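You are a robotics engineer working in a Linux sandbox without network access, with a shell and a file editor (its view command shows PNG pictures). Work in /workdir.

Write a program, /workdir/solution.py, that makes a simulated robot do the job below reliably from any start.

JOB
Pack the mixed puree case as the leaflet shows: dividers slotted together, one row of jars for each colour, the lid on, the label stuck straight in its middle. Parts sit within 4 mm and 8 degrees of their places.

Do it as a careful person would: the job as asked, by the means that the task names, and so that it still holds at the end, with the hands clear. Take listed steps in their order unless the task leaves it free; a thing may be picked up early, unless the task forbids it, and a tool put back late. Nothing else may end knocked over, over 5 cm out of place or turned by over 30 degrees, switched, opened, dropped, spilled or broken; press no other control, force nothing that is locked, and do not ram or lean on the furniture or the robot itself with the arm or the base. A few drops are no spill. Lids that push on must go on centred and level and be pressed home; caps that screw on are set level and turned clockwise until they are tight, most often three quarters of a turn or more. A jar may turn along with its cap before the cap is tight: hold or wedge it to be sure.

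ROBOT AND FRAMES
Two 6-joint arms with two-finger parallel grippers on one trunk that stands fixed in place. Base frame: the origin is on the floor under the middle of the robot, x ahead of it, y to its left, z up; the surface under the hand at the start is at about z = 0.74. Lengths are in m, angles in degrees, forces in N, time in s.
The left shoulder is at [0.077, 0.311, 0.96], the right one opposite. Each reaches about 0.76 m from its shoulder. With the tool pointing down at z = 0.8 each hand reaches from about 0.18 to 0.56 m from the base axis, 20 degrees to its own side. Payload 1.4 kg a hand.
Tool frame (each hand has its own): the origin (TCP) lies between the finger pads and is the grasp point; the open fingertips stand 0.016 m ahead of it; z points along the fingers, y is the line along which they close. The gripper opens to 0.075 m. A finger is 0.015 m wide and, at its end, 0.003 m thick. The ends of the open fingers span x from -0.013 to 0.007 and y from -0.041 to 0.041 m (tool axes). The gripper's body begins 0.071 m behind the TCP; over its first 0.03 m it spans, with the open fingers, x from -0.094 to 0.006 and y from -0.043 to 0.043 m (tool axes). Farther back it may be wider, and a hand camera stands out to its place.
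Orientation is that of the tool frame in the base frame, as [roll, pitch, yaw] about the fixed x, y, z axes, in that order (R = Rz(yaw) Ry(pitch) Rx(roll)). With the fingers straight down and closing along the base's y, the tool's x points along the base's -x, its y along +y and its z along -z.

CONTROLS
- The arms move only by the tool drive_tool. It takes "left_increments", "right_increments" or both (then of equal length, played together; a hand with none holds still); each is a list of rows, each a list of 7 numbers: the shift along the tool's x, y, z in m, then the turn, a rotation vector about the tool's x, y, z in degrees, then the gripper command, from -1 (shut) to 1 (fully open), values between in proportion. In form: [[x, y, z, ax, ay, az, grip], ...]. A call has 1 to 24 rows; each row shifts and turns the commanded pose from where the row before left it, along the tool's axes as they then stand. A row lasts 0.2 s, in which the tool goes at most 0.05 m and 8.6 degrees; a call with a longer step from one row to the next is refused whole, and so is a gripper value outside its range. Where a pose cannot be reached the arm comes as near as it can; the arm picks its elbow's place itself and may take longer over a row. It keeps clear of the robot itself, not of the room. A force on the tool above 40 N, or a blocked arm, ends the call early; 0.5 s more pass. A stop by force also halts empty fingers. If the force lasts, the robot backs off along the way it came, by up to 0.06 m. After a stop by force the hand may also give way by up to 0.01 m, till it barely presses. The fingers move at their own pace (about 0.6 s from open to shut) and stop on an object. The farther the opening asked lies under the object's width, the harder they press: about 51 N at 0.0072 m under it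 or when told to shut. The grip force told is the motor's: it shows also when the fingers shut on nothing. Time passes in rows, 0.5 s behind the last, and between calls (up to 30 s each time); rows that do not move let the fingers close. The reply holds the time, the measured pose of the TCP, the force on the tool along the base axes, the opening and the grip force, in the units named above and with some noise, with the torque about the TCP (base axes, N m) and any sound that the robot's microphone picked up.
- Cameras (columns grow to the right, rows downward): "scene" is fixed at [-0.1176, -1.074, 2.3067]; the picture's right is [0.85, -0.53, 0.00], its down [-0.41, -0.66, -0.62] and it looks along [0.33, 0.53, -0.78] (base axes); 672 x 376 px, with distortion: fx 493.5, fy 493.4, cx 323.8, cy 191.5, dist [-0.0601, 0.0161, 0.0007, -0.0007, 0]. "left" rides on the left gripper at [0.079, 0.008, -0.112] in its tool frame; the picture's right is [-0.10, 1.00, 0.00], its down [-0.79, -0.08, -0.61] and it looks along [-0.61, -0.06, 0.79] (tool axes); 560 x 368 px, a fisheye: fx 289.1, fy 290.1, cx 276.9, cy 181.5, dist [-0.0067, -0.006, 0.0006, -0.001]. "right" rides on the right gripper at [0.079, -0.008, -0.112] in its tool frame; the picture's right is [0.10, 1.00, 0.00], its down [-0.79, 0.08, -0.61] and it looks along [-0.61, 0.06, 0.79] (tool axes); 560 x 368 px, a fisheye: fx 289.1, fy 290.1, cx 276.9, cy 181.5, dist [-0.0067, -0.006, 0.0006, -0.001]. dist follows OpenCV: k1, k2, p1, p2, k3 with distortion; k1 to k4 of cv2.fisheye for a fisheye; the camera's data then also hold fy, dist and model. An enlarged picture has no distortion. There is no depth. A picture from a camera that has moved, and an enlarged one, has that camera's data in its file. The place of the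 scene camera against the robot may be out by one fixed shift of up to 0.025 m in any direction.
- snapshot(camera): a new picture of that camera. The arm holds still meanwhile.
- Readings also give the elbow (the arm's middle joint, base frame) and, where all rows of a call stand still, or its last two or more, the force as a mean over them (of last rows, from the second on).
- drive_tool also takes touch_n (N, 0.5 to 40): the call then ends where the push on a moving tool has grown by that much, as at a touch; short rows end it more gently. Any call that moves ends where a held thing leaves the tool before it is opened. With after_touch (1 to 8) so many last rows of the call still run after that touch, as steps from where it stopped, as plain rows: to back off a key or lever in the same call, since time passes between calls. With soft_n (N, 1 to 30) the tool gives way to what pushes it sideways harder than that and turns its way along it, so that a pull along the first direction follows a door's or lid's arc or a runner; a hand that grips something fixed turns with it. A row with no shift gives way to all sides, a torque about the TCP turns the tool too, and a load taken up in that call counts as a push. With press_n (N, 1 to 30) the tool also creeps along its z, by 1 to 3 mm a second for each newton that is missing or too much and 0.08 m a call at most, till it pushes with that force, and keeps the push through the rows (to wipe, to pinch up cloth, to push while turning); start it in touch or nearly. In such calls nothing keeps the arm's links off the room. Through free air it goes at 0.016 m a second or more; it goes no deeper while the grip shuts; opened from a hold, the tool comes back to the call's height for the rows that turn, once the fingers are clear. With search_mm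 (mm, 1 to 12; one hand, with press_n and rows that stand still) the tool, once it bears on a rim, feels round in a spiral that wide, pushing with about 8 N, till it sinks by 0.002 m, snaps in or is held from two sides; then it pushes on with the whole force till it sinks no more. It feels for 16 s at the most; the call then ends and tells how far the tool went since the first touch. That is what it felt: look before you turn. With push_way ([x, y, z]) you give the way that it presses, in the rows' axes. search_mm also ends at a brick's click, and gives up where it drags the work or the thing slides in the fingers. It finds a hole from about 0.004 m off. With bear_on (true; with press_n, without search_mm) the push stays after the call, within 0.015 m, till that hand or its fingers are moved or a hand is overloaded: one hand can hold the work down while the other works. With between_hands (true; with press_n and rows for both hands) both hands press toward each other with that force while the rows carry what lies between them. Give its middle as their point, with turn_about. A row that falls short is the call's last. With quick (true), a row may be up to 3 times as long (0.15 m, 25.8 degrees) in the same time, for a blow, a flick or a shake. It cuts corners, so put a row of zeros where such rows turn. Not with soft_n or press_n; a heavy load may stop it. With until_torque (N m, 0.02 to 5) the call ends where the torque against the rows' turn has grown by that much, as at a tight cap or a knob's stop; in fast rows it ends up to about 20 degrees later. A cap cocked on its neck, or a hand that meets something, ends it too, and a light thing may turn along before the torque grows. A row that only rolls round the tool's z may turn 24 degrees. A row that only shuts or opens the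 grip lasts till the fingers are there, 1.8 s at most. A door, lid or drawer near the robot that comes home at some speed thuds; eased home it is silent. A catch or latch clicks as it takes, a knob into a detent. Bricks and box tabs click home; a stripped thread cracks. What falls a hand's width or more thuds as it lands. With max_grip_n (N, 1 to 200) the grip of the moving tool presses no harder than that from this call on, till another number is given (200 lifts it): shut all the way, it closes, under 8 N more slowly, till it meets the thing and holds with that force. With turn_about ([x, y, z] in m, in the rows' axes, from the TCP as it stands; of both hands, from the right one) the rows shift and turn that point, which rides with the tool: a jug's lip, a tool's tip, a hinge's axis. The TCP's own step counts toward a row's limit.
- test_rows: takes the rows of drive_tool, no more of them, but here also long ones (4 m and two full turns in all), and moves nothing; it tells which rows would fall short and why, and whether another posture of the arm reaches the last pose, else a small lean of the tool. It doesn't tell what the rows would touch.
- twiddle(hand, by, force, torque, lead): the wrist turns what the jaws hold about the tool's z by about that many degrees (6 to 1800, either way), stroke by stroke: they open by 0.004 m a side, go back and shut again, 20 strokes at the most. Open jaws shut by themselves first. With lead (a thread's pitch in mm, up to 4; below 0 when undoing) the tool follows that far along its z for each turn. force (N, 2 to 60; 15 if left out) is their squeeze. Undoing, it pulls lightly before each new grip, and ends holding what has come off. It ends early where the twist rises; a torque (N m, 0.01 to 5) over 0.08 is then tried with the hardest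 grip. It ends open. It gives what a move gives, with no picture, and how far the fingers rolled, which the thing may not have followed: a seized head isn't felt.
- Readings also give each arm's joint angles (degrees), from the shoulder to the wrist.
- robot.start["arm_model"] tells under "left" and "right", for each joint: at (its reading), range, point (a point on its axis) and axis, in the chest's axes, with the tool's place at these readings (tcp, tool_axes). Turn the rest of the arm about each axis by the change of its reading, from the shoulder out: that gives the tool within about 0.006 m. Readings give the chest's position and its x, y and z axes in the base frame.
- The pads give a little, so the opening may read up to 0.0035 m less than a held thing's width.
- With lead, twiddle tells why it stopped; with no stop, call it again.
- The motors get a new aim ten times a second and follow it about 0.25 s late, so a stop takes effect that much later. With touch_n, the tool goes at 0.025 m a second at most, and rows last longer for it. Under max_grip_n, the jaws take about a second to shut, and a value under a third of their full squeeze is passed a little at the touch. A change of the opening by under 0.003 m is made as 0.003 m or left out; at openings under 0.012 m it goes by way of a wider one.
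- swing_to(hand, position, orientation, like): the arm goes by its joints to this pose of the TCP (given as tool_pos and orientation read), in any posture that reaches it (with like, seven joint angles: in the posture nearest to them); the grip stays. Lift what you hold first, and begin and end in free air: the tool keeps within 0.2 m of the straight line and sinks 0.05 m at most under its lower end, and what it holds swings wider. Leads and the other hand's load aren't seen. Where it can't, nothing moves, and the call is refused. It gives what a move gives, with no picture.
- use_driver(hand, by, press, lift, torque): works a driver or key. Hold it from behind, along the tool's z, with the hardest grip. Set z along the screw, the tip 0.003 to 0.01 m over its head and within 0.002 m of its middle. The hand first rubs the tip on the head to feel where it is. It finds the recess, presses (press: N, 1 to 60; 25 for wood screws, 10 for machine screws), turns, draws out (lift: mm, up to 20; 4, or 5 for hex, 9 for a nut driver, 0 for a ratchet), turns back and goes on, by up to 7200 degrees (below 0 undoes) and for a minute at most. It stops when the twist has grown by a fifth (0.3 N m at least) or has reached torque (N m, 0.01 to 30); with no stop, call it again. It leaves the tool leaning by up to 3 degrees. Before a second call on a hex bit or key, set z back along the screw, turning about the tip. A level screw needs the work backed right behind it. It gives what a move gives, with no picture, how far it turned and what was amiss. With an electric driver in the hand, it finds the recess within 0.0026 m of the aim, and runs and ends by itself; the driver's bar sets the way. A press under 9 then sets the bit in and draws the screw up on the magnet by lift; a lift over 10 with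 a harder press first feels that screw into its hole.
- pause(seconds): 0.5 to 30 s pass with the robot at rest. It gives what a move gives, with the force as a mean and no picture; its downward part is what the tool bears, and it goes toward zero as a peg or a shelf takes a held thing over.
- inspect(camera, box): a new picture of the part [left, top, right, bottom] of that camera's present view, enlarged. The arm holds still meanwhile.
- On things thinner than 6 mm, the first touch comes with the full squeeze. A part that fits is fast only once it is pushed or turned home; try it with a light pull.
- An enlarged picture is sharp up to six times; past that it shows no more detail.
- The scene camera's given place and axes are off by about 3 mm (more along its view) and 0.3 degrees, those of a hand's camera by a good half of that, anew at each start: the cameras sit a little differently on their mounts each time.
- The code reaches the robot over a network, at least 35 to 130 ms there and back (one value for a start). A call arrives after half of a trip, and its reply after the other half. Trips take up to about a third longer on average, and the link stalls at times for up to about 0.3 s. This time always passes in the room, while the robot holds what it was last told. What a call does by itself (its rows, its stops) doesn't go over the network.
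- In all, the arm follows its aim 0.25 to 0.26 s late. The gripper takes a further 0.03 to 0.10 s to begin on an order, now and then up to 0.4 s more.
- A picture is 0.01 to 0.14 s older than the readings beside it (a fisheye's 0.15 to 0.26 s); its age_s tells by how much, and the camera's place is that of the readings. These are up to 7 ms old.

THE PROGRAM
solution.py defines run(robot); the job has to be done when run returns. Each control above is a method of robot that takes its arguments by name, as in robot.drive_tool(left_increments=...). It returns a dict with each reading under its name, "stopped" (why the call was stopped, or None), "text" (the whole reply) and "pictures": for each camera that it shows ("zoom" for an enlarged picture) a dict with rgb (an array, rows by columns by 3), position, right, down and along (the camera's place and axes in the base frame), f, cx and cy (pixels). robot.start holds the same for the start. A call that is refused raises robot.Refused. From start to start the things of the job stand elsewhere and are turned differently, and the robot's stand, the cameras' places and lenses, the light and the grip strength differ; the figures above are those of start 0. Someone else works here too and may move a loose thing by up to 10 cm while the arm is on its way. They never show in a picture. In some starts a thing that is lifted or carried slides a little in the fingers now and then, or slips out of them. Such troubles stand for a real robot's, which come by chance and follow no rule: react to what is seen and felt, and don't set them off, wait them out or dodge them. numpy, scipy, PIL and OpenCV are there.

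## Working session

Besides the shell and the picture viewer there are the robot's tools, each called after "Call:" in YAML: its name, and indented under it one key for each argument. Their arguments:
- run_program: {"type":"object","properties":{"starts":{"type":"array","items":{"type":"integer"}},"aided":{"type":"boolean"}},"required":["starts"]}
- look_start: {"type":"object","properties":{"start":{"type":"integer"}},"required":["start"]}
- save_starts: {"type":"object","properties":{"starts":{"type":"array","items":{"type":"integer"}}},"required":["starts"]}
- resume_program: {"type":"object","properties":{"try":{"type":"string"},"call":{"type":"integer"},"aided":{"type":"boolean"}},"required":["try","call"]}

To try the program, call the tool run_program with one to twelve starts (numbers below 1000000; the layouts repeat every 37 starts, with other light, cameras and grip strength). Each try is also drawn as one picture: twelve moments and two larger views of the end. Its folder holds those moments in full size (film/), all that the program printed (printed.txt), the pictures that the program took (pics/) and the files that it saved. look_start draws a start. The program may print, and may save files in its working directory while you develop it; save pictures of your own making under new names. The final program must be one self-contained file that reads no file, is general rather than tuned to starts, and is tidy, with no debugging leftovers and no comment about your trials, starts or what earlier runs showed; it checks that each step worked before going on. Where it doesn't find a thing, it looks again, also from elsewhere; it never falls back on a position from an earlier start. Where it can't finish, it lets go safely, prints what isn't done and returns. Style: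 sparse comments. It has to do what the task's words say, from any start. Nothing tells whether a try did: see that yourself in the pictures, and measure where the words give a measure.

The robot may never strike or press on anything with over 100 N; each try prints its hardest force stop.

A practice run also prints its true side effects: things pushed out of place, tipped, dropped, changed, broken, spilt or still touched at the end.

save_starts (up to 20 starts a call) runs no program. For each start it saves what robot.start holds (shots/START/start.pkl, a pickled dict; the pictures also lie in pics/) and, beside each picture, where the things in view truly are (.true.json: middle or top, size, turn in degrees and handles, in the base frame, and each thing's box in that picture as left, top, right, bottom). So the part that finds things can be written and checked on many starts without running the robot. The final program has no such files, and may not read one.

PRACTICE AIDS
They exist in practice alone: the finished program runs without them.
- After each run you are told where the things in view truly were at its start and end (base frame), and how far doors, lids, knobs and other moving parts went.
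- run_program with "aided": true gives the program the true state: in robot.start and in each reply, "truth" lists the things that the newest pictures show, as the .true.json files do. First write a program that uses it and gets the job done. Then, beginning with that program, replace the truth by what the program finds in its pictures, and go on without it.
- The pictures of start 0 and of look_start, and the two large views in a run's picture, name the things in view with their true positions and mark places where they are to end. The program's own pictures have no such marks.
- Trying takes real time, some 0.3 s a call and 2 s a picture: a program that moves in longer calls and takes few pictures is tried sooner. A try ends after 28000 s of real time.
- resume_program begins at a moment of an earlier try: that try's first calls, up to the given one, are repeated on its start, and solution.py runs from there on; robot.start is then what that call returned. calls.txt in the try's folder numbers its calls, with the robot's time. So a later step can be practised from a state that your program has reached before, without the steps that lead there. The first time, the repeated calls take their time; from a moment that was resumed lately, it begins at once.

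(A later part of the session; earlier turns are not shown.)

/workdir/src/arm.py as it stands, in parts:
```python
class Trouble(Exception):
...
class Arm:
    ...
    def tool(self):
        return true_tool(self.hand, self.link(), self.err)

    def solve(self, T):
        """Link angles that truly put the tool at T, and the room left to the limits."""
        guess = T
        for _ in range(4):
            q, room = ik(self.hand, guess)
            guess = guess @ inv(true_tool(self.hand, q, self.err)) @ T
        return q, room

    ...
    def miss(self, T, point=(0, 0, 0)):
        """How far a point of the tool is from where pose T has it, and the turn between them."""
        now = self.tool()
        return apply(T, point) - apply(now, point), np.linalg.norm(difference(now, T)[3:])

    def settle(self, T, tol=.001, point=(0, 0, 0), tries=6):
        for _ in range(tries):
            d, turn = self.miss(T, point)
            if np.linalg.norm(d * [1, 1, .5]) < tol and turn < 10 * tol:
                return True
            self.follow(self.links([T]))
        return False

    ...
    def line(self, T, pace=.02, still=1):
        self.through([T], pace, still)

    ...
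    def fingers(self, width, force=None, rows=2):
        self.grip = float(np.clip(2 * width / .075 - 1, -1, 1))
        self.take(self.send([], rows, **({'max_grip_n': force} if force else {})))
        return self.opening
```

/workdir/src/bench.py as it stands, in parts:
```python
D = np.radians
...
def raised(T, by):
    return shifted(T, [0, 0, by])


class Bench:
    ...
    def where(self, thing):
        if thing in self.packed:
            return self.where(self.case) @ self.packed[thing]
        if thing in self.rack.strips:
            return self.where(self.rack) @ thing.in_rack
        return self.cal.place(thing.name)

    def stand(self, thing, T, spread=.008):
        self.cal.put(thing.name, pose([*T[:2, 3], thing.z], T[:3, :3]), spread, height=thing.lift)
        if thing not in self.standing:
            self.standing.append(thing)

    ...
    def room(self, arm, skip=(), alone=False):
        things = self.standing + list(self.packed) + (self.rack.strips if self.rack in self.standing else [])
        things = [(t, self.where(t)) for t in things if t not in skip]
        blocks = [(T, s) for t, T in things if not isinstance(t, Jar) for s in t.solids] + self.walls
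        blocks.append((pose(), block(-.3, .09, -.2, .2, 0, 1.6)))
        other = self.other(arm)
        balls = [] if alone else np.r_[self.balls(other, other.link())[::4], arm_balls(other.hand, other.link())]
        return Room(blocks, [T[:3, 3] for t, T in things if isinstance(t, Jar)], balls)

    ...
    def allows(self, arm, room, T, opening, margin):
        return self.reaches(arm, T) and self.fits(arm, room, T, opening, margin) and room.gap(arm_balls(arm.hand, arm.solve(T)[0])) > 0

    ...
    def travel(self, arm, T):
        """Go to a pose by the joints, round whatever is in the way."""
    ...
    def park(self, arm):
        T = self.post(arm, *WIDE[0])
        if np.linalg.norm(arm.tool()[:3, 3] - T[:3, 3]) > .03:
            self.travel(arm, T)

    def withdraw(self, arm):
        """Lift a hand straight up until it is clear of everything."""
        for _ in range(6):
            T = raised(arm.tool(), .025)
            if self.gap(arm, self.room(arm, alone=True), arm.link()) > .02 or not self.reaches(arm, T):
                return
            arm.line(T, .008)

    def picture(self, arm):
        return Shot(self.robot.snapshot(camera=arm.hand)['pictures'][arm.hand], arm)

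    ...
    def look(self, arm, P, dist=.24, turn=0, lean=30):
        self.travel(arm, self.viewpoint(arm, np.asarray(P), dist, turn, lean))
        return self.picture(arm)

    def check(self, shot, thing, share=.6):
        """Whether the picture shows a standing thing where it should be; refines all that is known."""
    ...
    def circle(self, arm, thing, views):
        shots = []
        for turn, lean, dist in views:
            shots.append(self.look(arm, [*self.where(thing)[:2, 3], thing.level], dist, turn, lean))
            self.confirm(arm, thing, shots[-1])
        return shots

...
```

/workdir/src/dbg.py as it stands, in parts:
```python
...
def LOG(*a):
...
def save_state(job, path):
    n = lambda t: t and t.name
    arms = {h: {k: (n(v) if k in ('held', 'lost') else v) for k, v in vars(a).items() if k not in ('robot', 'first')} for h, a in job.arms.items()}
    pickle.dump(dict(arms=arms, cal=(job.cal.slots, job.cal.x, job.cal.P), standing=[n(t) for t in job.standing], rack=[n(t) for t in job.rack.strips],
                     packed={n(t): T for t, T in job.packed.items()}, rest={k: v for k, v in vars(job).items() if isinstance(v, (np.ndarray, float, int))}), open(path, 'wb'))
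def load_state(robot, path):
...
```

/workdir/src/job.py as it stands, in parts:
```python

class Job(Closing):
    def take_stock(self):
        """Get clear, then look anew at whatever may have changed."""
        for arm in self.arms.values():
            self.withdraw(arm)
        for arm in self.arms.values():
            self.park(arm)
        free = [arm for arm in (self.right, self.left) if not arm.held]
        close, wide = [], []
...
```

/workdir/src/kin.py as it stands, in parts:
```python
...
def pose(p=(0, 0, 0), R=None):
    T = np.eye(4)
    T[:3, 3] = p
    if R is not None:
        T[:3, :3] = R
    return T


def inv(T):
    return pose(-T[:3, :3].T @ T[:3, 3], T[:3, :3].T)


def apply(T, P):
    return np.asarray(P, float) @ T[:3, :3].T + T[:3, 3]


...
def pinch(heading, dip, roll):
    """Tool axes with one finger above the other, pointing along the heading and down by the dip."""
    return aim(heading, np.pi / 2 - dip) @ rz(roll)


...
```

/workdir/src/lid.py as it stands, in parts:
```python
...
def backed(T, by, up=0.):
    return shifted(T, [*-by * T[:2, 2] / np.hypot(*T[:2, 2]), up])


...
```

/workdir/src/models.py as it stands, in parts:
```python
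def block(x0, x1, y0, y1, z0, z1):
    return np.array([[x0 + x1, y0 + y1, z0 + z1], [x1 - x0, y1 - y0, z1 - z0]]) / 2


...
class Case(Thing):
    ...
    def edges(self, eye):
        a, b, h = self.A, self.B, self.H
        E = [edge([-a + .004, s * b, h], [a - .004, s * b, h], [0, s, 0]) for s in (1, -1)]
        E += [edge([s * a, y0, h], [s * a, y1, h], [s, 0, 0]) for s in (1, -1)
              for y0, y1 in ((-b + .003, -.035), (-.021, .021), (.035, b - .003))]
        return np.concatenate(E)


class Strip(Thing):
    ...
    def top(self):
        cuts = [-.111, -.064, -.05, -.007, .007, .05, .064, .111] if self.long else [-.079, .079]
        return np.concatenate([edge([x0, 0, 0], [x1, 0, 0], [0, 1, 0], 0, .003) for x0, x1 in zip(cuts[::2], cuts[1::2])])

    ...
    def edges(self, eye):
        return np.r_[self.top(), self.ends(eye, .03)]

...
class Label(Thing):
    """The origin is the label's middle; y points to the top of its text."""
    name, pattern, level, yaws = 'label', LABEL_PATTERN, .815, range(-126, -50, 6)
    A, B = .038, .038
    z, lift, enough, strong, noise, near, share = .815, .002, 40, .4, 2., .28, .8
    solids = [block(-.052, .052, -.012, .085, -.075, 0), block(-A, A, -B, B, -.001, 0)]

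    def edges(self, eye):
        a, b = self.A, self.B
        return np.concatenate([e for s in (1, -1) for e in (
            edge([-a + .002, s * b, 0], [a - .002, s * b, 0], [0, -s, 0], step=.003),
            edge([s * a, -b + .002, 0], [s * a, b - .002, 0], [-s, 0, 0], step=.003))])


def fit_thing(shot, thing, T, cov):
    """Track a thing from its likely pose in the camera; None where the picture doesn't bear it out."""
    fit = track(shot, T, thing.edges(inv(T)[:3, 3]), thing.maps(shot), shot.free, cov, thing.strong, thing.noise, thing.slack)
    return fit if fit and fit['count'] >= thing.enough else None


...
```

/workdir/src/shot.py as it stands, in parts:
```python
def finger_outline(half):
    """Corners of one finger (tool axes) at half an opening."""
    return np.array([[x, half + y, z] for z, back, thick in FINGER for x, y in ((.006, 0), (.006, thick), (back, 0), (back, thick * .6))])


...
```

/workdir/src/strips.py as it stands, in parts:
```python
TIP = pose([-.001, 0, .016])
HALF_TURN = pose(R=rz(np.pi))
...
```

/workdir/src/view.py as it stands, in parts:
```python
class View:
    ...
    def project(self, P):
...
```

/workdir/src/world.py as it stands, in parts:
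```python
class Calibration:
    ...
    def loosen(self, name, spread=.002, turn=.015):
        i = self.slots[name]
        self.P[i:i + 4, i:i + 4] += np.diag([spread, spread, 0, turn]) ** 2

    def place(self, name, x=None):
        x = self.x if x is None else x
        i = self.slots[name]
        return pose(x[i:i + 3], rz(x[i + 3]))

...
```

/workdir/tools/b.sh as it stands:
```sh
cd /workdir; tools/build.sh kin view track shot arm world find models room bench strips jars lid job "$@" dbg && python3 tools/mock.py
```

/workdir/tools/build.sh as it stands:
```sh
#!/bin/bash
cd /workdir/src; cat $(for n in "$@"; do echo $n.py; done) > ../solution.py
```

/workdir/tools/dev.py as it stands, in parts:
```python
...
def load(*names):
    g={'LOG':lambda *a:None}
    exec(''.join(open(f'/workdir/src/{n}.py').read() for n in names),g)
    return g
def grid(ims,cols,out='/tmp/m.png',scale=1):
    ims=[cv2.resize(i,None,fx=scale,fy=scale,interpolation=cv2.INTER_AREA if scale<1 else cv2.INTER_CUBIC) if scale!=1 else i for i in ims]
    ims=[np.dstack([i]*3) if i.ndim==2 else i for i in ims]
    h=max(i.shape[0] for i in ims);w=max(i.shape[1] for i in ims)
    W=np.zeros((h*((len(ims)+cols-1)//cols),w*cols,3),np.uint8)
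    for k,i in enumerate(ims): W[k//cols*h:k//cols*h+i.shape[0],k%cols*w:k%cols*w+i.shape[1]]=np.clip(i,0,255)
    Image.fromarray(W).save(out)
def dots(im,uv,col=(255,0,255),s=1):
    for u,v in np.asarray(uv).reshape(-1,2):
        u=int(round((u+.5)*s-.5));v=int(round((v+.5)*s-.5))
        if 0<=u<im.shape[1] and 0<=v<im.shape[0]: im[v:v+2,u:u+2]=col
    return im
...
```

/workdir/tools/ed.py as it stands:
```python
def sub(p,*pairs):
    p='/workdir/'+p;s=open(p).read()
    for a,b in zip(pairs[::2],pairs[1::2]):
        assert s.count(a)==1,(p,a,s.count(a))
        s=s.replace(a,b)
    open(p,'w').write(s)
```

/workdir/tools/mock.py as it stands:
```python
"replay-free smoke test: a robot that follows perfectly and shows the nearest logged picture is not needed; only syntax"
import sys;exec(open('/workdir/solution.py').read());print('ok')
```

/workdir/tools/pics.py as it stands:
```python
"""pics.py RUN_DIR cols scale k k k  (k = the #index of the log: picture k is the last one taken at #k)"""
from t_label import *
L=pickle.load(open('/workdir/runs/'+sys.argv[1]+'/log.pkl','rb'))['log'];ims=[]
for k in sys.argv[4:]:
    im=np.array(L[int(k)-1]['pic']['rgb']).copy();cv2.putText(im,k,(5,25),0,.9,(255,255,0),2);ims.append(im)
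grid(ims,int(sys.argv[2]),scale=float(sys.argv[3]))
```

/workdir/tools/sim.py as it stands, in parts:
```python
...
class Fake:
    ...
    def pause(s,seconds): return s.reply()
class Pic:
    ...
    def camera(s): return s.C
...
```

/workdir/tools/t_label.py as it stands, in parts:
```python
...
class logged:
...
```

```bash
cd /workdir && cat > src/label.py <<'E'


CORNER = .028, .025
LABEL_JAWS = .024


def on_label(side, turn, roll, dip):
    """The hand's pose on a near corner of the label."""
    return pose([side * CORNER[0], -CORNER[1], 0], pinch(np.pi / 2 + turn, dip, roll)) @ inv(TIP)


class Labelling(Closing):
    """Peels the label off by a corner and lays it on the lid."""

    def plan_label(self, top):
        """The hand's pose on the label, and the label's pose on a lid that lies at top."""
        arm, W, plans = self.left, self.where(self.label), []
        room = self.room(arm, [self.label], True)
        for side, turn, roll, F in product((-1, 1), D(range(0, 46, 15)), D([90, -90]), (pose(), HALF_TURN)):
            grip = side, side * turn, roll
            T, put = W @ on_label(*grip, D(25)), top @ F @ on_label(*grip, D(30))
            poses = [backed(T, .035), T, raised(T, .05), raised(put, .05), raised(put, .004), backed(put, .03, .004)]
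            space = min(arm.solve(P)[1] for P in poses)
            if space > .06 and all(self.allows(arm, room, P, LABEL_JAWS, .003) for P in poses[:3]):
                plans.append((.1 / space + abs(turn - D(15)), grip, F))
        return min(plans, key=lambda plan: plan[0])[1:] if plans else None

    def fetch_label(self):
        arm = self.left
        arm.fingers(.075)
        self.cal.loosen('label', .004, .03)
        self.circle(arm, self.label, [(-25, 35, .18), (20, 42, .18)])
        plan = self.plan_label(self.where(self.lid))
        if plan is None:
            raise Trouble('there is no way to take the label to the lid')
        grip, F = plan
        LOG('note', 'label plan', self.where(self.label), grip[0], np.degrees(grip[1:]))
        G = raised(on_label(*grip, D(25)), -.003)
        arm.fingers(LABEL_JAWS)
        self.travel(arm, backed(self.where(self.label) @ G, .045, .03))
        if not self.check(self.picture(arm), self.label, .5):
            raise Trouble('the label is not where it was')
        T = self.where(self.label) @ G
        arm.line(backed(T, .03), .008)
        arm.settle(backed(T, .03), .002)
        arm.line(T, .004)
        arm.settle(T, .0015, TIP[:3, 3])
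        self.picture(arm)
        arm.fingers(0, 50, 4)
        self.picture(arm)
        arm.held, arm.in_hand = self.label, inv(on_label(*grip, D(25)))
        self.standing.remove(self.label)
        arm.line(raised(T, .045), .004)
        self.picture(arm)
        return grip, F
E
cd tools && python3 - <<'E'
from ed import sub
sub('src/job.py','class Job(Closing)','class Job(Labelling)')
sub('src/models.py',"""    solids = [block(-.052, .052, -.012, .085, -.075, 0), block(-A, A, -B, B, -.001, 0)]
""","""    solids, width = [block(-A, A, -B, B, -.001, 0)], 0
""")
sub('src/models.py',"""def fit_thing(""","""DISPENSER = block(-.052, .052, -.012, .085, -.075, -.001)


def fit_thing(""")
sub('src/bench.py',"""        blocks.append((pose(), block(-.3""","""        if 'label' in self.cal.slots:
            blocks.append((self.cal.place('label'), DISPENSER))
        blocks.append((pose(), block(-.3""")
E
sed -i 's/jars lid job/jars lid label job/' b.sh; cd ..; cat > src/x5.py <<'E'


def run(robot):
    global JOB
    job = JOB = load_state(robot, '/workdir/runs/033_start18/state.pkl')
    left, right = job.left, job.right
    job.lid.z = job.lid.level = .818
    job.stand(job.lid, job.where(job.case))
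    job.park(left)
    job.withdraw(right)
    right.fingers(.075)
    job.circle(right, job.lid, [(0, 30, .28)])
    grip, F = job.fetch_label()
    job.circle(right, job.lid, [(0, 25, .24)])
    G = on_label(*grip, D(30))
    job.travel(left, raised(job.where(job.lid) @ F @ G, .045))
    job.picture(left)
    shot = job.picture(right)
    LOG('held', left.tool() @ left.in_hand, job.where(job.lid))
    job.look(right, left.tool()[:3, 3], .2, -30, 65)
    job.look(right, left.tool()[:3, 3], .2, 30, 65)
    job.circle(right, job.lid, [(0, 25, .24)])
    save_state(job, 'held.pkl')
    pickle.dump((grip, F), open('grip.pkl', 'wb'))
    robot.pause(seconds=.77)
E
tools/b.sh x5
```

```text
ok
```

Call:
resume_program:
  try: "033_start18"
  call: 843
  aided: true

```text
start 18: the program ran to its end; ended at 1239 s after 36 calls; force stops 0; side effects: case label is still touched; picture: runs/034_start18/film.png
truly, at the start (base frame, m): puree case middle [0.446, -0.048, 0.777], turned 176.0 degrees; long divider strip middle [0.342, -0.352, 0.772], turned -91.0 degrees; long divider strip middle [0.372, -0.353, 0.772], turned -91.0 degrees; short divider strip middle [0.402, -0.354, 0.773], turned -91.0 degrees; short divider strip middle [0.432, -0.354, 0.773], turned -91.0 degrees; short divider strip middle [0.462, -0.355, 0.773], turned -91.0 degrees; puree jar middle [0.405, 0.458, 0.774], turned 167.0 degrees; puree jar middle [0.573, 0.237, 0.774], turned 67.0 degrees; puree jar middle [0.633, 0.121, 0.774], turned -12.0 degrees; puree jar middle [0.634, -0.109, 0.774], turned -100.0 degrees; puree jar middle [0.361, 0.369, 0.774], turned -123.0 degrees; puree jar middle [0.49, 0.212, 0.774], turned -168.0 degrees; puree jar middle [0.529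, 0.367, 0.774], turned -13.0 degrees; puree jar middle [0.369, 0.109, 0.774], turned 51.0 degrees; puree jar middle [0.666, 0.433, 0.774], turned 13.0 degrees; puree jar middle [0.377, 0.204, 0.774], turned -125.0 degrees
truly, at the end (base frame, m): puree case middle [0.444, -0.048, 0.777], turned 175.0 degrees; case lid middle [0.445, -0.046, 0.804], turned -5.0 degrees; case label middle [0.429, -0.053, 0.843], turned 155.0 degrees; label feeder middle [0.433, 0.283, 0.777], turned 156.0 degrees; strip holder middle [0.404, -0.354, 0.752], turned -91.0 degrees; lid rest middle [0.613, -0.388, 0.767], turned -81.0 degrees; leaflet middle [0.853, -0.144, 0.873], turned -89.0 degrees
```

```bash
cd /workdir && cat runs/034_start18/log.txt | cut -c1-170; python3 tools/pics.py 034_start18 4 0.6 2 4 5 6 7 9 10 11 12 13 8 3
```

```text
#1 check right lid n159/159 odd0.6 d[-0.1 -1.1 -0.6] [0.1 0.  0.1]
#2 check left label n92/92 odd0.6 d[-0.1  0.3  0.8] [ 0.  -0.  -0.1]
#3 check left label n92/92 odd0.7 d[ 0.5 -0.1 -0.6] [-0.  -0.   0.1]
#3 note label plan (0.7067 0.2850 0.8150|[  0.    0.  -73.7]) 1 [  0. -90.]
#4 check left label n75/75 odd0.8 d[ 0.8 -0.2 -0.9] [ 0.  0. -0.]
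#8 check right lid n144/144 odd0.7 d[-0.   0.3  0.1] [0.  0.  0.1]
#10 held (0.4470 -0.0473 0.8613|[ -5.3   0.6 175.3]) (0.4458 -0.0483 0.8176|[  0.    0.  175.3])
#13 check right lid n146/158 odd0.5 d[ 0.1 -0.3 -0.1] [-0.  0. -0.]
```

View /tmp/m.png

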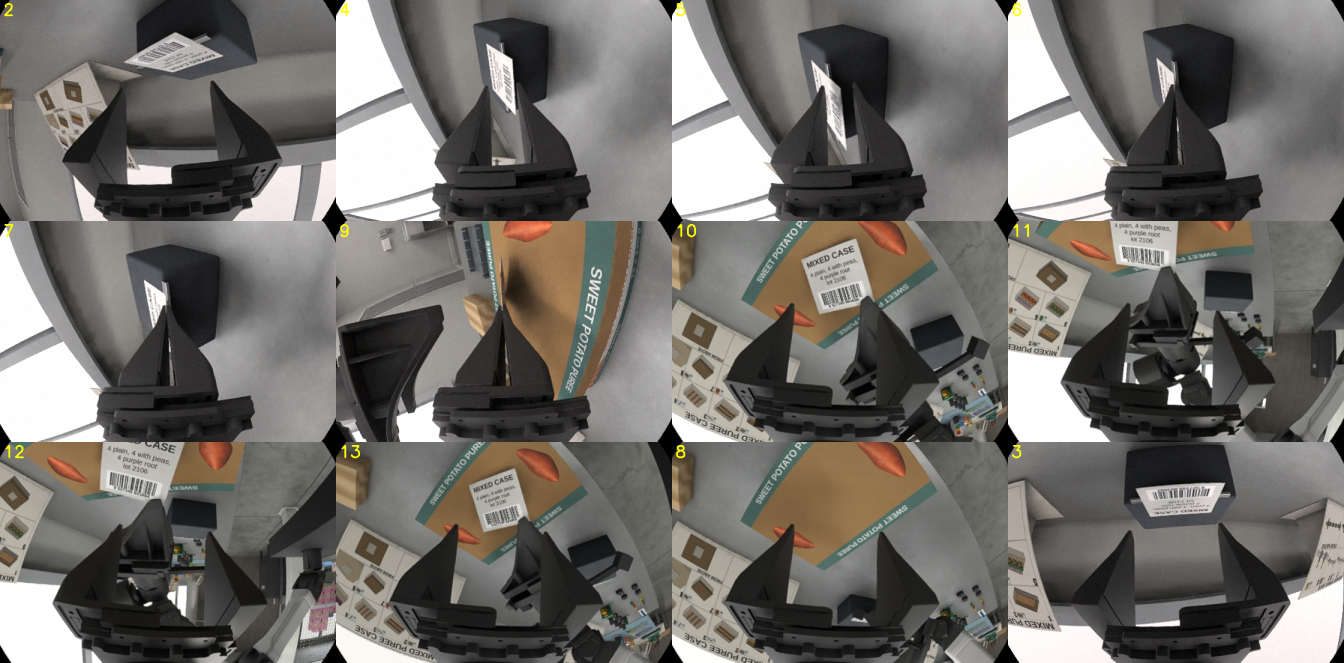

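```bash
cd /workdir && python3 - <<'E'
import pickle,cv2,numpy as np,sys
sys.path.insert(0,'tools')
from dev import grid
L=pickle.load(open('runs/034_start18/log.pkl','rb'))['log']
for k,e in enumerate(L):
    for t in e['truth'] or []:
        if 'label' in t['name']: print(k+1,t['name'],t['centre'],t['size'],t['yaw'],t['tilt'],t['foot_top_z'])
c=lambda k,u,v:np.array(L[k-1]['pic']['rgb'])[v:v+170,u:u+240]
grid([c(2,190,0),c(3,160,0),c(4,170,40),c(7,170,20)],2,scale=2.5)
E
```

```text
(no output)
```

View /tmp/m.png

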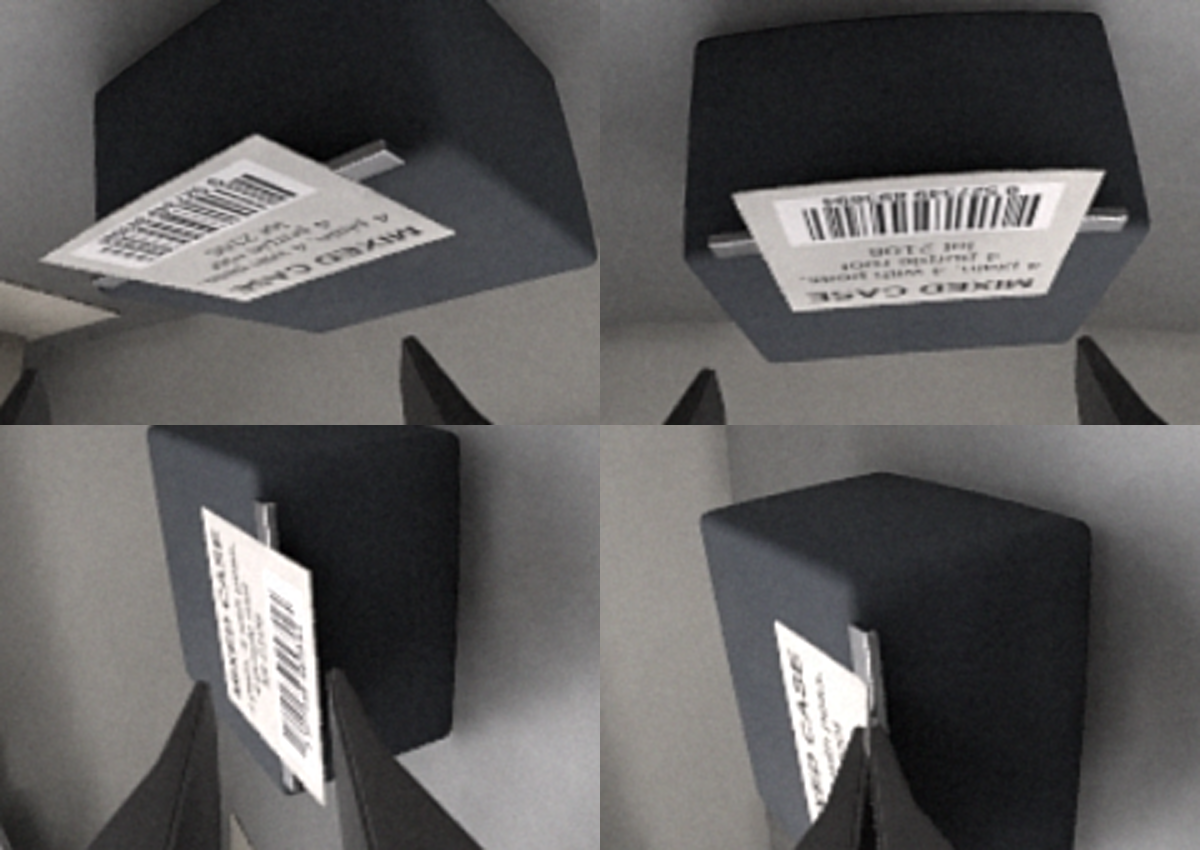

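```bash
cd /workdir && for d in $(grep -l "go (" runs/*/log.txt); do echo == $d; grep -E "^#[0-9]+ (go|width|label )" $d | cut -c1-130; ls $(dirname $d)/pics | grep -c zoom; done
```

```text
== runs/020_start0/log.txt
#20 label (0.6856 0.3100 0.8150|[  0.    0.  -92.3])
#20 go (-0.03, -0.032, 0.006, 40) [-0.4 -0.1 -1.3] 0 [-4.8, 0.4, 1.0]
#20 go (-0.03, -0.032, -0.005, 40) [-0.3 -0.3 -0.4] 0 [-0.8, -0.1, 1.7]
#21 go (-0.03, -0.032, -0.014, 40) [-2.  -0.1 -5.8] 0 [-6.0, -1.0, 4.0]
#22 go (-0.03, -0.04, 0.02, 40) [1.1 0.4 3.7] 0 [4.1, 0.4, -2.6]
#23 go (-0.028, -0.026, 0, 25, -35) [-0.2 -0.2 -0.7] 0.016 [-4.6, 1.1, 2.3]
#24 width 0
#24 go (-0.028, -0.026, 0.008, 30, -35) [-1.1  1.9 -0.9] 0 [-1.4, 0.5, -1.5]
10
== runs/022_start0/log.txt
#20 label (0.6847 0.3096 0.8144|[  0.    0.  -92.3])
#20 go (-0.028, -0.026, 0, 25, -15) [ 0.1  0.9 -2.7] 0.016 [-3.7, -0.6, 2.4]
#20 width 0
#20 go (-0.028, -0.026, 0.0, 25, -15) [0.4 0.  1.7] 0 [-3.1, -1.6, 2.1]
#21 go (-0.028, -0.026, 0.008, 25, -15) [-1.6 -0.2  0.2] 0 [0.4, -0.2, -2.1]
#22 go (-0.027, -0.025, 0.018, 25, -15) [0.4 0.2 0.5] 0 [3.9, 2.1, -3.1]
#23 go (-0.025, -0.023, 0.03, 25, -15) [ 0.  -1.   0.1] 0 [0.2, 0.2, -3.4]
#24 go (-0.023, -0.021, 0.042, 25, -15) [-0.   0.8  0.4] 0 [-0.9, 0.0, -2.9]
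#25 go (-0.021, -0.019, 0.055, 25, -15) [-0.9 -0.5 -1.6] 0 [-0.8, -0.7, -1.9]
#26 go (-0.021, -0.019, 0.07, 25, -15) [-0.9  0.8 -0.1] 0 [-0.9, -0.5, -1.9]
#27 go (-0.03, -0.03, 0.09, 15, -15) [ 0.9 -1.5  1.5] 0 [0.7, -0.4, 2.4]
16
== runs/023_start0/log.txt
#20 label (0.6853 0.3086 0.8148|[  0.    0.  -92.4])
#20 go (-0.028, -0.025, -0.003, 25, -15) [0.  1.2 0.2] 0.0239 [-4.6, -0.3, 3.1]
#21 width 0
#21 go (-0.028, -0.026, 0.008, 25, -15) [0.6 0.3 2. ] 0 [4.9, -1.3, -4.0]
#22 go (-0.027, -0.025, 0.018, 25, -15) [1.1 0.3 4.7] 0 [1.3, 1.0, -3.0]
#23 go (-0.025, -0.023, 0.03, 25, -15) [ 0.8 -1.   1.8] 0 [1.1, -0.3, -3.8]
#24 go (-0.023, -0.021, 0.042, 25, -15) [-0.4 -0.2 -0.4] 0 [-0.7, -0.3, -2.7]
#25 go (-0.021, -0.019, 0.055, 25, -15) [-1.1  2.6 -1.6] 0 [-0.4, 0.7, -2.9]
#26 go (-0.021, -0.019, 0.07, 25, -15) [-0.6 -0.3 -1.5] 0 [-0.4, 0.0, -3.0]
#27 go (-0.03, -0.03, 0.09, 15, -15) [ 0.5 -0.6  2.2] 0 [0.0, -0.5, 1.7]
16
== runs/024_start0/log.txt
#20 label (0.6803 0.3087 0.8151|[  0.    0.  -92.5])
#20 go (0, -0.026, -0.003, 28) [-2.3 -1.1 -3. ] 0.0239 [-4.4, 0.6, 1.9]
#20 width 0.0001
#20 go (0, -0.026, 0.008, 28) [-2.3 -0.7  5.9] 0.0001 [12.1, -1.3, -6.9]
#21 go (0, -0.025, 0.018, 28) [ 4.7  1.5 13.2] 0.0001 [14.7, 0.5, -9.7]
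#22 go (0, -0.023, 0.03, 28) [ 9.4  0.7 23.6] 0.0001 [9.9, 1.7, -11.4]
#23 go (0, -0.021, 0.042, 28) [16.6  0.4 33.6] 0.0001 [8.9, 0.4, -14.3]
8
```

```bash
cd /workdir && ls runs/023_start0/pics | grep zoom | grep png | tr '\n' ' '; python3 - <<'E'
import glob,sys,numpy as np
sys.path.insert(0,'tools')
from dev import grid
from PIL import Image
a=sorted(glob.glob('runs/023_start0/pics/*zoom*.png'))[:6]+sorted(glob.glob('runs/024_start0/pics/*zoom*.png'))[:4:3]
ims=[np.array(Image.open(f).convert('RGB').resize((420,276))) for f in a]
grid(ims,4,scale=.8)
E
```

```text
070_zoom.png 076_zoom.png 080_zoom.png 085_zoom.png 089_zoom.png 094_zoom.png 098_zoom.png 103_zoom.png 
```

View /tmp/m.png

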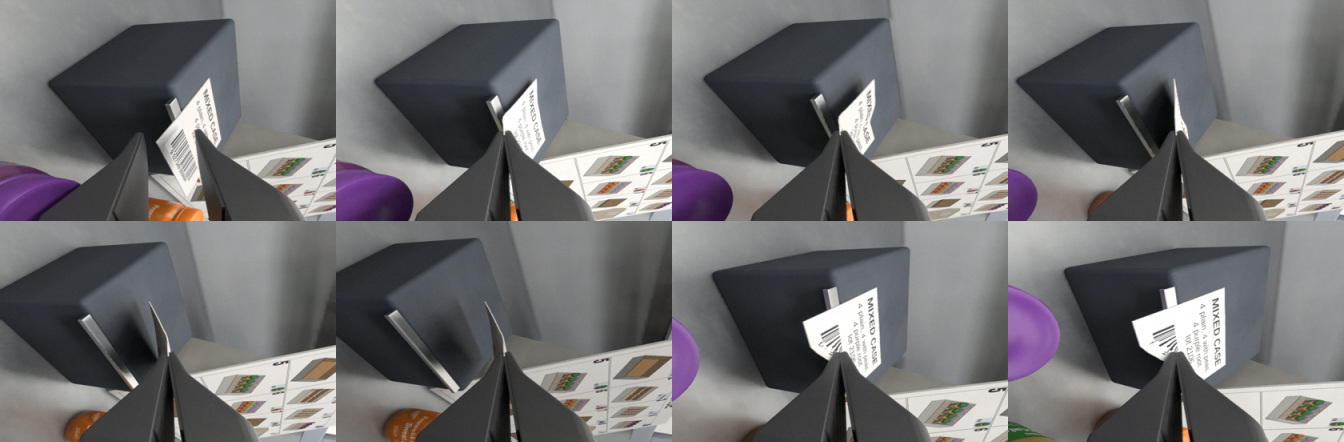

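```bash
cd /workdir && cat > src/x6.py <<'E'


def run(robot):
    global JOB
    job = JOB = load_state(robot, '/workdir/runs/033_start18/state.pkl')
    left, right, label = job.left, job.right, job.label
    job.lid.z = job.lid.level = .818
    job.stand(job.lid, job.where(job.case))
    job.park(left)
    job.withdraw(right)
    right.fingers(.075)
    job.circle(right, job.lid, [(0, 30, .28)])
    job.cal.loosen('label', .004, .03)
    job.circle(left, label, [(-25, 35, .18), (20, 42, .18)])
    save_state(job, 'seen.pkl')
    robot.pause(seconds=.77)
    peel(robot, job)


def peel(robot, job):
    left, right, label = job.left, job.right, job.label
    W = job.where(label)
    side, turn, roll = 1, 0, -90
    at = lambda x, y, z, dip=25: W @ pose([side * x, y, z], pinch(np.pi / 2 + D(turn), D(dip), D(roll))) @ inv(TIP)
    def go(*a, pic=True):
        T = at(*a)
        left.line(T, .003)
        r = robot.pause(seconds=.5)
        LOG('go', a, left.miss(T, TIP[:3, 3])[0] @ W[:3, :3] * 1e3, left.opening, r['left_wrist_force'] @ W[:3, :3])
        if pic:
            robot.inspect(camera='left', box=[150, 30, 410, 200])
    left.fingers(.024)
    job.standing.remove(label)
    job.travel(left, at(.028, -.07, .03))
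    left.line(at(.028, -.055, -.003), .01)
    go(.028, -.025, -.003)
    LOG('width', left.fingers(0, 50, 4))
    for a in ((.028, -.025, 0), (.028, -.024, .006), (.028, -.02, .011), (.027, -.014, .015), (.026, -.008, .02), (.024, -.002, .026), (.022, .004, .034)):
        go(*a)
E
tools/b.sh x6
cat > tools/zooms.py <<'E'
import glob,sys,numpy as np
from dev import grid
from PIL import Image
a=sorted(glob.glob(f'/workdir/runs/{sys.argv[1]}/pics/*zoom*.png'))
grid([np.array(Image.open(f).convert('RGB').resize((420,276))) for f in a],4,scale=float(sys.argv[2]) if len(sys.argv)>2 else .8)
E
```

```text
ok
```

Call:
resume_program:
  try: "033_start18"
  call: 843
  aided: true

```text
start 18: the program ran to its end; ended at 1235 s after 38 calls; force stops 1, the hardest at 40 N; side effects: case label is still touched; picture: runs/035_start18/film.png
truly, at the start (base frame, m): puree case middle [0.446, -0.048, 0.777], turned 176.0 degrees; long divider strip middle [0.342, -0.352, 0.772], turned -91.0 degrees; long divider strip middle [0.372, -0.353, 0.772], turned -91.0 degrees; short divider strip middle [0.402, -0.354, 0.773], turned -91.0 degrees; short divider strip middle [0.432, -0.354, 0.773], turned -91.0 degrees; short divider strip middle [0.462, -0.355, 0.773], turned -91.0 degrees; puree jar middle [0.405, 0.458, 0.774], turned 167.0 degrees; puree jar middle [0.573, 0.237, 0.774], turned 67.0 degrees; puree jar middle [0.633, 0.121, 0.774], turned -12.0 degrees; puree jar middle [0.634, -0.109, 0.774], turned -100.0 degrees; puree jar middle [0.361, 0.369, 0.774], turned -123.0 degrees; puree jar middle [0.49, 0.212, 0.774], turned -168.0 degrees; puree jar middle [0.529, 0.367, 0.774], turned -13.0 degrees; puree jar middle [0.369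, 0.109, 0.774], turned 51.0 degrees; puree jar middle [0.666, 0.433, 0.774], turned 13.0 degrees; puree jar middle [0.377, 0.204, 0.774], turned -125.0 degrees
truly, at the end (base frame, m): puree case middle [0.444, -0.048, 0.777], turned 175.0 degrees; case lid middle [0.445, -0.046, 0.804], turned -5.0 degrees; case label middle [0.708, 0.285, 0.822], turned -73.0 degrees; label feeder middle [0.751, 0.298, 0.777], turned -73.0 degrees; strip holder middle [0.404, -0.354, 0.752], turned -91.0 degrees; leaflet middle [0.853, -0.144, 0.873], turned -89.0 degrees; lid rest middle [0.613, -0.388, 0.767], turned -81.0 degrees; nozzle cap middle [0.452, 0.625, 0.749], turned -55.0 degrees
<run_path>.Trouble: stopped in row 13 (left hand): the force on the tool passed its limit at 40 N (the readings are from after the stop); the commande
```

```bash
cd /workdir/tools; grep -E "go|width" ../runs/035*/log.txt; grep -n pause ../runs/035*/calls.txt | tail -9 | head -2; python3 zooms.py 035_start18
```

```text
#3 go (0.028 -0.025 -0.003) [ 0.3  0.5 -1.3] 0.0237 [-1.8 -4.7  2.8]
#3 width 0
#3 go (0.028 -0.025 0) [-0.7 -0.7 -1.8] 0 [-4.3 -8.4  1.9]
#3 go (0.028 -0.024 0.006) [-0.5  0.4  3.3] 0 [-2.3 -1.9 -1.9]
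#3 go (0.028 -0.02 0.011) [-0.1  3.7  8. ] 0 [-2.6 -8.   0. ]
#3 go (0.027 -0.014 0.015) [-0.3  9.2 11.6] 0 [ -4.  -12.2   2.5]
#3 go (0.026 -0.008 0.02) [-1.6 14.  16.1] 0 [ -4.8 -24.4   8.4]
#3 go (0.024 -0.002 0.026) [-4.4 18.4 21.4] 0 [ -6.5 -29.8   9.7]
    go(*a)
  File "solution.py", line 1871, in go
801:801 1112.3 s pause
854:854 1196.1 s pause
```

View /tmp/m.png

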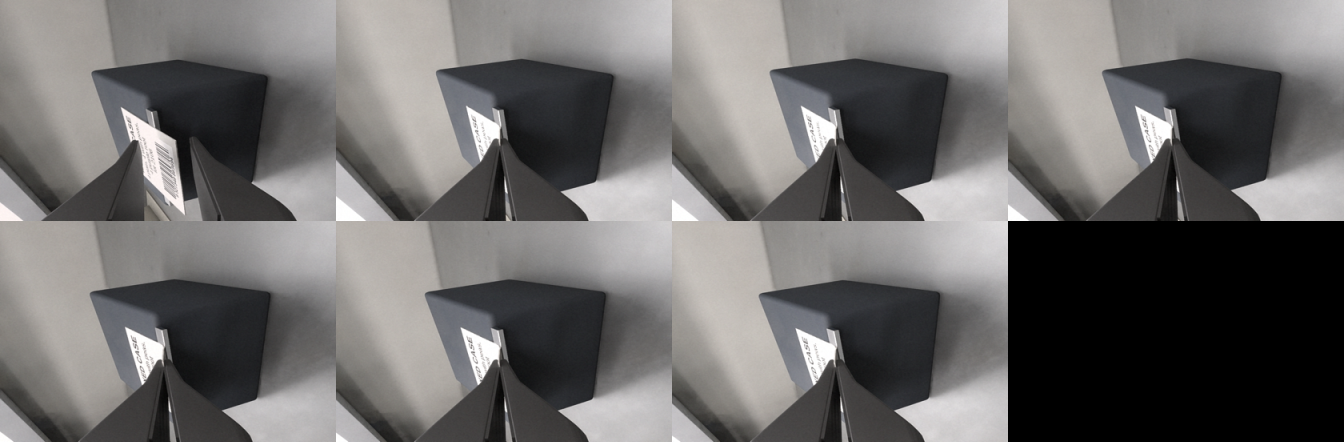

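```bash
cd /workdir/tools && cat > t_tmp.py <<'E'
from t_label import *
S=logged('034_start18');W=S[2].e['things']['label'];ims=[]
def rect(s,z,half=.065,res=.0003):
    y,x=np.meshgrid(np.arange(half,-half,-res),np.arange(-half,half,res),indexing='ij')
    v,seen=s.at(s.raw.astype(np.float32),apply(W,np.stack([x,y,0*x+z],-1)));v=np.clip(v*1.3,0,255)
    for k in range(-4,1): v[int((half-k*.01)/res),::6]=(255,0,0)
    return v
for k in (1,2): ims.append(rect(S[k],0))
for k in (4,5,6):
    s=S[k];print(k,apply(inv(W)@s.e['tool'],[-.001,0,.016])*1e3,s.e['opening'])
s=S[4];im=cv2.resize(s.raw,None,fx=3,fy=3,interpolation=cv2.INTER_CUBIC)
C=inv(s.camera())
P=Label().edges(None)[:,:3];dots(im,s.project(apply(C@W,P)),s=3)
for sd in (1,-1): dots(im,s.project(apply(inv(s.mount),finger_outline(s.e['opening']/2)*[1,sd,1])),(0,255,0),3)
dots(im,s.project(apply(C@W,[[x,-.025,0] for x in np.linspace(-.04,.04,20)])),(0,0,255),3)
ims.append(im[250:730,560:1000])
grid(ims,3)
E
python3 t_tmp.py
```

```text
4 [ 28.266 -24.265  -6.099] 0.0237
5 [ 28.768 -23.145   0.307] 0.0
6 [ 27.59  -31.986   4.652] 0.0
```

View /tmp/m.png

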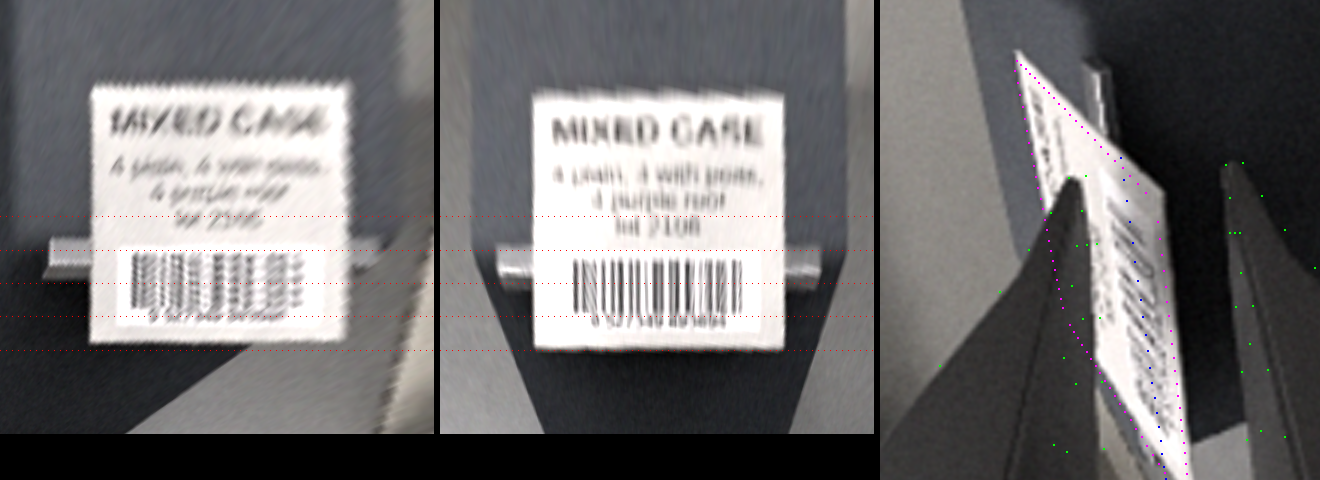

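```bash
cd /workdir && python3 - <<'E'
s=open('src/x6.py').read()
s='''

def run(robot):
    global JOB
    job = JOB = load_state(robot, '/workdir/runs/035_start18/seen.pkl')
    job.lid.z = job.lid.level = .818
    peel(robot, job)


'''+s[s.index('def peel'):s.index('    for a in ((.028')]+'''    for dip in (25, 33, 41, 49, 57):
        a = D(dip)
        go(.028, -.0127 - .0123 * np.cos(a), .0123 * np.sin(a), dip)
    go(.028, -.015, .02, 50)
    go(.026, -.012, .032, 45)
'''
open('src/x6.py','w').write(s)
E
tools/b.sh x6
```

```text
ok
```

Call:
resume_program:
  try: "035_start18"
  call: 854
  aided: true

```text
start 18: the program ran to its end; ended at 1237 s after 29 calls; force stops 0; side effects: case label is still touched; picture: runs/036_start18/film.png
truly, at the start (base frame, m): puree case middle [0.446, -0.048, 0.777], turned 176.0 degrees; long divider strip middle [0.342, -0.352, 0.772], turned -91.0 degrees; long divider strip middle [0.372, -0.353, 0.772], turned -91.0 degrees; short divider strip middle [0.402, -0.354, 0.773], turned -91.0 degrees; short divider strip middle [0.432, -0.354, 0.773], turned -91.0 degrees; short divider strip middle [0.462, -0.355, 0.773], turned -91.0 degrees; puree jar middle [0.405, 0.458, 0.774], turned 167.0 degrees; puree jar middle [0.573, 0.237, 0.774], turned 67.0 degrees; puree jar middle [0.633, 0.121, 0.774], turned -12.0 degrees; puree jar middle [0.634, -0.109, 0.774], turned -100.0 degrees; puree jar middle [0.361, 0.369, 0.774], turned -123.0 degrees; puree jar middle [0.49, 0.212, 0.774], turned -168.0 degrees; puree jar middle [0.529, 0.367, 0.774], turned -13.0 degrees; puree jar middle [0.369, 0.109, 0.774], turned 51.0 degrees; puree jar middle [0.666, 0.433, 0.774], turned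 13.0 degrees; puree jar middle [0.377, 0.204, 0.774], turned -125.0 degrees
truly, at the end (base frame, m): puree case middle [0.444, -0.048, 0.777], turned 175.0 degrees; case lid middle [0.445, -0.046, 0.804], turned -5.0 degrees; case label middle [0.707, 0.286, 0.825], turned -73.0 degrees; label feeder middle [0.75, 0.298, 0.777], turned -73.0 degrees; strip holder middle [0.404, -0.354, 0.752], turned -91.0 degrees; leaflet middle [0.853, -0.144, 0.873], turned -89.0 degrees; lid rest middle [0.613, -0.388, 0.767], turned -81.0 degrees; nozzle cap middle [0.452, 0.625, 0.749], turned -55.0 degrees
```

```bash
cd /workdir/tools; grep -E "go |width" ../runs/036*/log.txt; python3 zooms.py 036_start18
```

```text
#0 go (0.028 -0.025 -0.003) [ 1.3  1.1 -0.7] 0.0237 [-1.5 -4.4  2.2]
#0 width 0
#0 go (0.028 -0.0238 0.0052 25) [-0.1  0.4  2.9] 0 [-2.9 -4.8  0.4]
#0 go (0.028 -0.023 0.0067 33) [0.6 0.1 1.9] 0 [-1.8 -3.2 -1.4]
#0 go (0.028 -0.022 0.00807 41) [0.7 0.3 0.4] 0 [-2.6 -5.6  1.2]
#0 go (0.028 -0.0208 0.00928 49) [0.9 0.2 0.2] 0 [-1.9 -7.8  1.4]
#0 go (0.028 -0.0194 0.0103 57) [ 0.  -0.3 -0.1] 0 [-3.  -7.7  0.3]
#0 go (0.028 -0.015 0.02 50) [ 0.4  6.  10.7] 0 [ 1.7  6.1 -1.7]
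#0 go (0.026 -0.012 0.032 45) [-1.4  9.1 22.9] 0 [ 3.4  7.3 -3.9]
```

View /tmp/m.png

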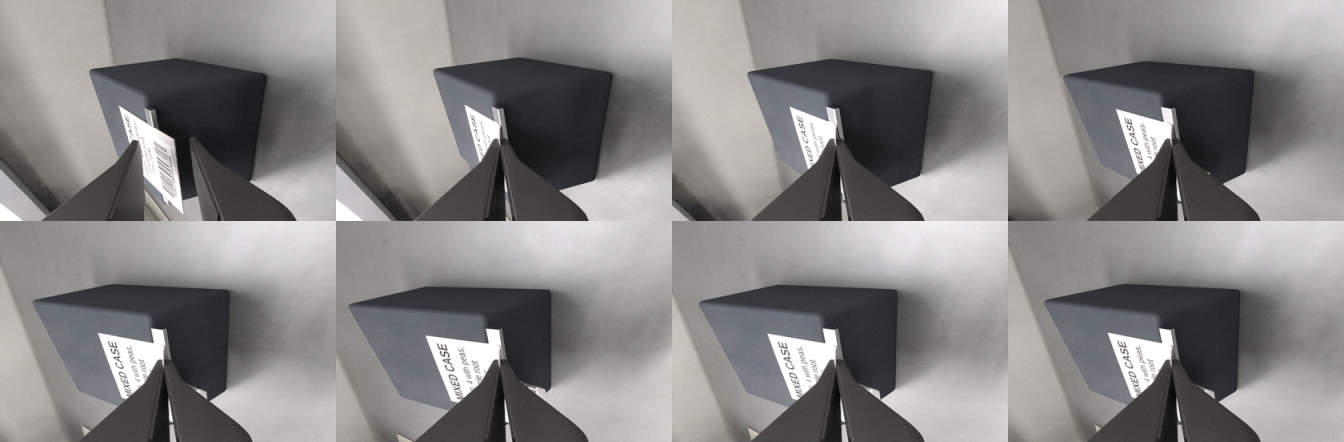

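```bash
cd /workdir && cat > src/x6.py <<'E'


def run(robot):
    global JOB
    job = JOB = load_state(robot, '/workdir/runs/035_start18/seen.pkl')
    job.lid.z = job.lid.level = .818
    job.standing.remove(job.label)
    for a in TRIES:
        if peel(robot, job, *a):
            break


def peel(robot, job, x0, y0, turn, roll):
    left, right, label = job.left, job.right, job.label
    W = job.where(label)
    at = lambda x, y, z, dip=25: W @ pose([x, y, z], pinch(np.pi / 2 + D(turn), D(dip), D(roll))) @ inv(TIP)
    def go(*a, pic=False):
        T = at(*a)
        left.line(T, .003)
        r = robot.pause(seconds=.5)
        d = left.miss(T, TIP[:3, 3])[0]
        LOG('go', a, d @ W[:3, :3] * 1e3, left.opening, r['left_wrist_force'] @ W[:3, :3])
        if pic:
            robot.inspect(camera='left', box=[190, 60, 370, 178])
        return d[2]
    left.fingers(.024)
    job.travel(left, at(x0, -.07, .03))
    left.line(at(x0, -.055, -.003), .01)
    go(x0, y0, -.003)
    left.settle(at(x0, y0, -.002), .001, TIP[:3, 3])
    LOG('width', (x0, y0, turn, roll), left.fingers(0, 50, 4))
    for z in (.006, .012, .018, .026, .034):
        if go(x0, y0 + z * .1, z, pic=z > .01) > .011:
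            go(x0, y0, 0)
            left.fingers(.024)
            go(x0, -.06, -.003, pic=True)
            return False
    return True
TRIES = [(.028, -.033, 0, -90), (.028, -.025, 15, -90), (-.028, -.025, 0, -90), (-.028, -.025, -15, 90)]
E
tools/b.sh x6
```

```text
ok
```

Call:
resume_program:
  try: "035_start18"
  call: 854
  aided: true

```text
start 18: the program ran to its end; ended at 1260 s after 49 calls; force stops 0; side effects: case label is still touched; picture: runs/037_start18/film.png
truly, at the start (base frame, m): puree case middle [0.446, -0.048, 0.777], turned 176.0 degrees; long divider strip middle [0.342, -0.352, 0.772], turned -91.0 degrees; long divider strip middle [0.372, -0.353, 0.772], turned -91.0 degrees; short divider strip middle [0.402, -0.354, 0.773], turned -91.0 degrees; short divider strip middle [0.432, -0.354, 0.773], turned -91.0 degrees; short divider strip middle [0.462, -0.355, 0.773], turned -91.0 degrees; puree jar middle [0.405, 0.458, 0.774], turned 167.0 degrees; puree jar middle [0.573, 0.237, 0.774], turned 67.0 degrees; puree jar middle [0.633, 0.121, 0.774], turned -12.0 degrees; puree jar middle [0.634, -0.109, 0.774], turned -100.0 degrees; puree jar middle [0.361, 0.369, 0.774], turned -123.0 degrees; puree jar middle [0.49, 0.212, 0.774], turned -168.0 degrees; puree jar middle [0.529, 0.367, 0.774], turned -13.0 degrees; puree jar middle [0.369, 0.109, 0.774], turned 51.0 degrees; puree jar middle [0.666, 0.433, 0.774], turned 13.0 degrees; puree jar middle [0.377, 0.204, 0.774], turned -125.0 degrees
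truly, at the end (base frame, m): puree case middle [0.444, -0.048, 0.777], turned 175.0 degrees; case lid middle [0.445, -0.046, 0.804], turned -5.0 degrees; case label middle [0.705, 0.285, 0.836], turned -74.0 degrees; label feeder middle [0.748, 0.297, 0.777], turned -75.0 degrees; strip holder middle [0.404, -0.354, 0.752], turned -91.0 degrees; leaflet middle [0.853, -0.144, 0.873], turned -89.0 degrees; lid rest middle [0.613, -0.388, 0.767], turned -81.0 degrees
```

```bash
cd /workdir/tools; grep -E "go |width" ../runs/037*/log.txt; python3 zooms.py 037_start18
```

```text
#0 go (0.028 -0.033 -0.003) [-0.1  0.3 -0.6] 0.0237 [-1.4 -4.   2.2]
#0 width (0.028 -0.033 0 -90) 0.0005
#0 go (0.028 -0.0324 0.006) [-0.2 -2.   0.7] 0 [-0.5 -2.7 -1.1]
#0 go (0.028 -0.0318 0.012) [-0.5 -0.8  5.6] 0 [ 3.4 10.3 -5.6]
#0 go (0.028 -0.0312 0.018) [-0.5  0.6 10.9] 0 [ 4.  13.  -7.9]
#0 go (0.028 -0.0304 0.026) [ 0.5  3.9 18. ] 0 [ 3.6 11.4 -7.5]
#0 go (0.028 -0.033 0) [ 0.3  1.4 -6. ] 0 [-2.9 -6.3  5.4]
#0 go (0.028 -0.06 -0.003) [ 0.2 -0.7  3.1] 0.0239 [ 1.6  3.2 -2.7]
#0 go (0.028 -0.025 -0.003) [-0.  -0.1  1.7] 0.0239 [-2.  -4.7  1.7]
#0 width (0.028 -0.025 15 -90) 0
#0 go (0.028 -0.0244 0.006) [ 0.2 -0.2 -0.5] 0 [-0.1 -1.1 -1.9]
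#0 go (0.028 -0.0238 0.012) [0.2 0.4 2.6] 0 [ 0.3 -0.1 -2.5]
#0 go (0.028 -0.0232 0.018) [0.1 0.1 0.3] 0 [ 0.   0.7 -3.1]
#0 go (0.028 -0.0224 0.026) [-0.3 -0.4  0.9] 0 [-0.2 -0.1 -2.4]
#0 go (0.028 -0.0216 0.034) [-0.1  0.3  1.5] 0 [ 1.7  4.3 -2.6]
```

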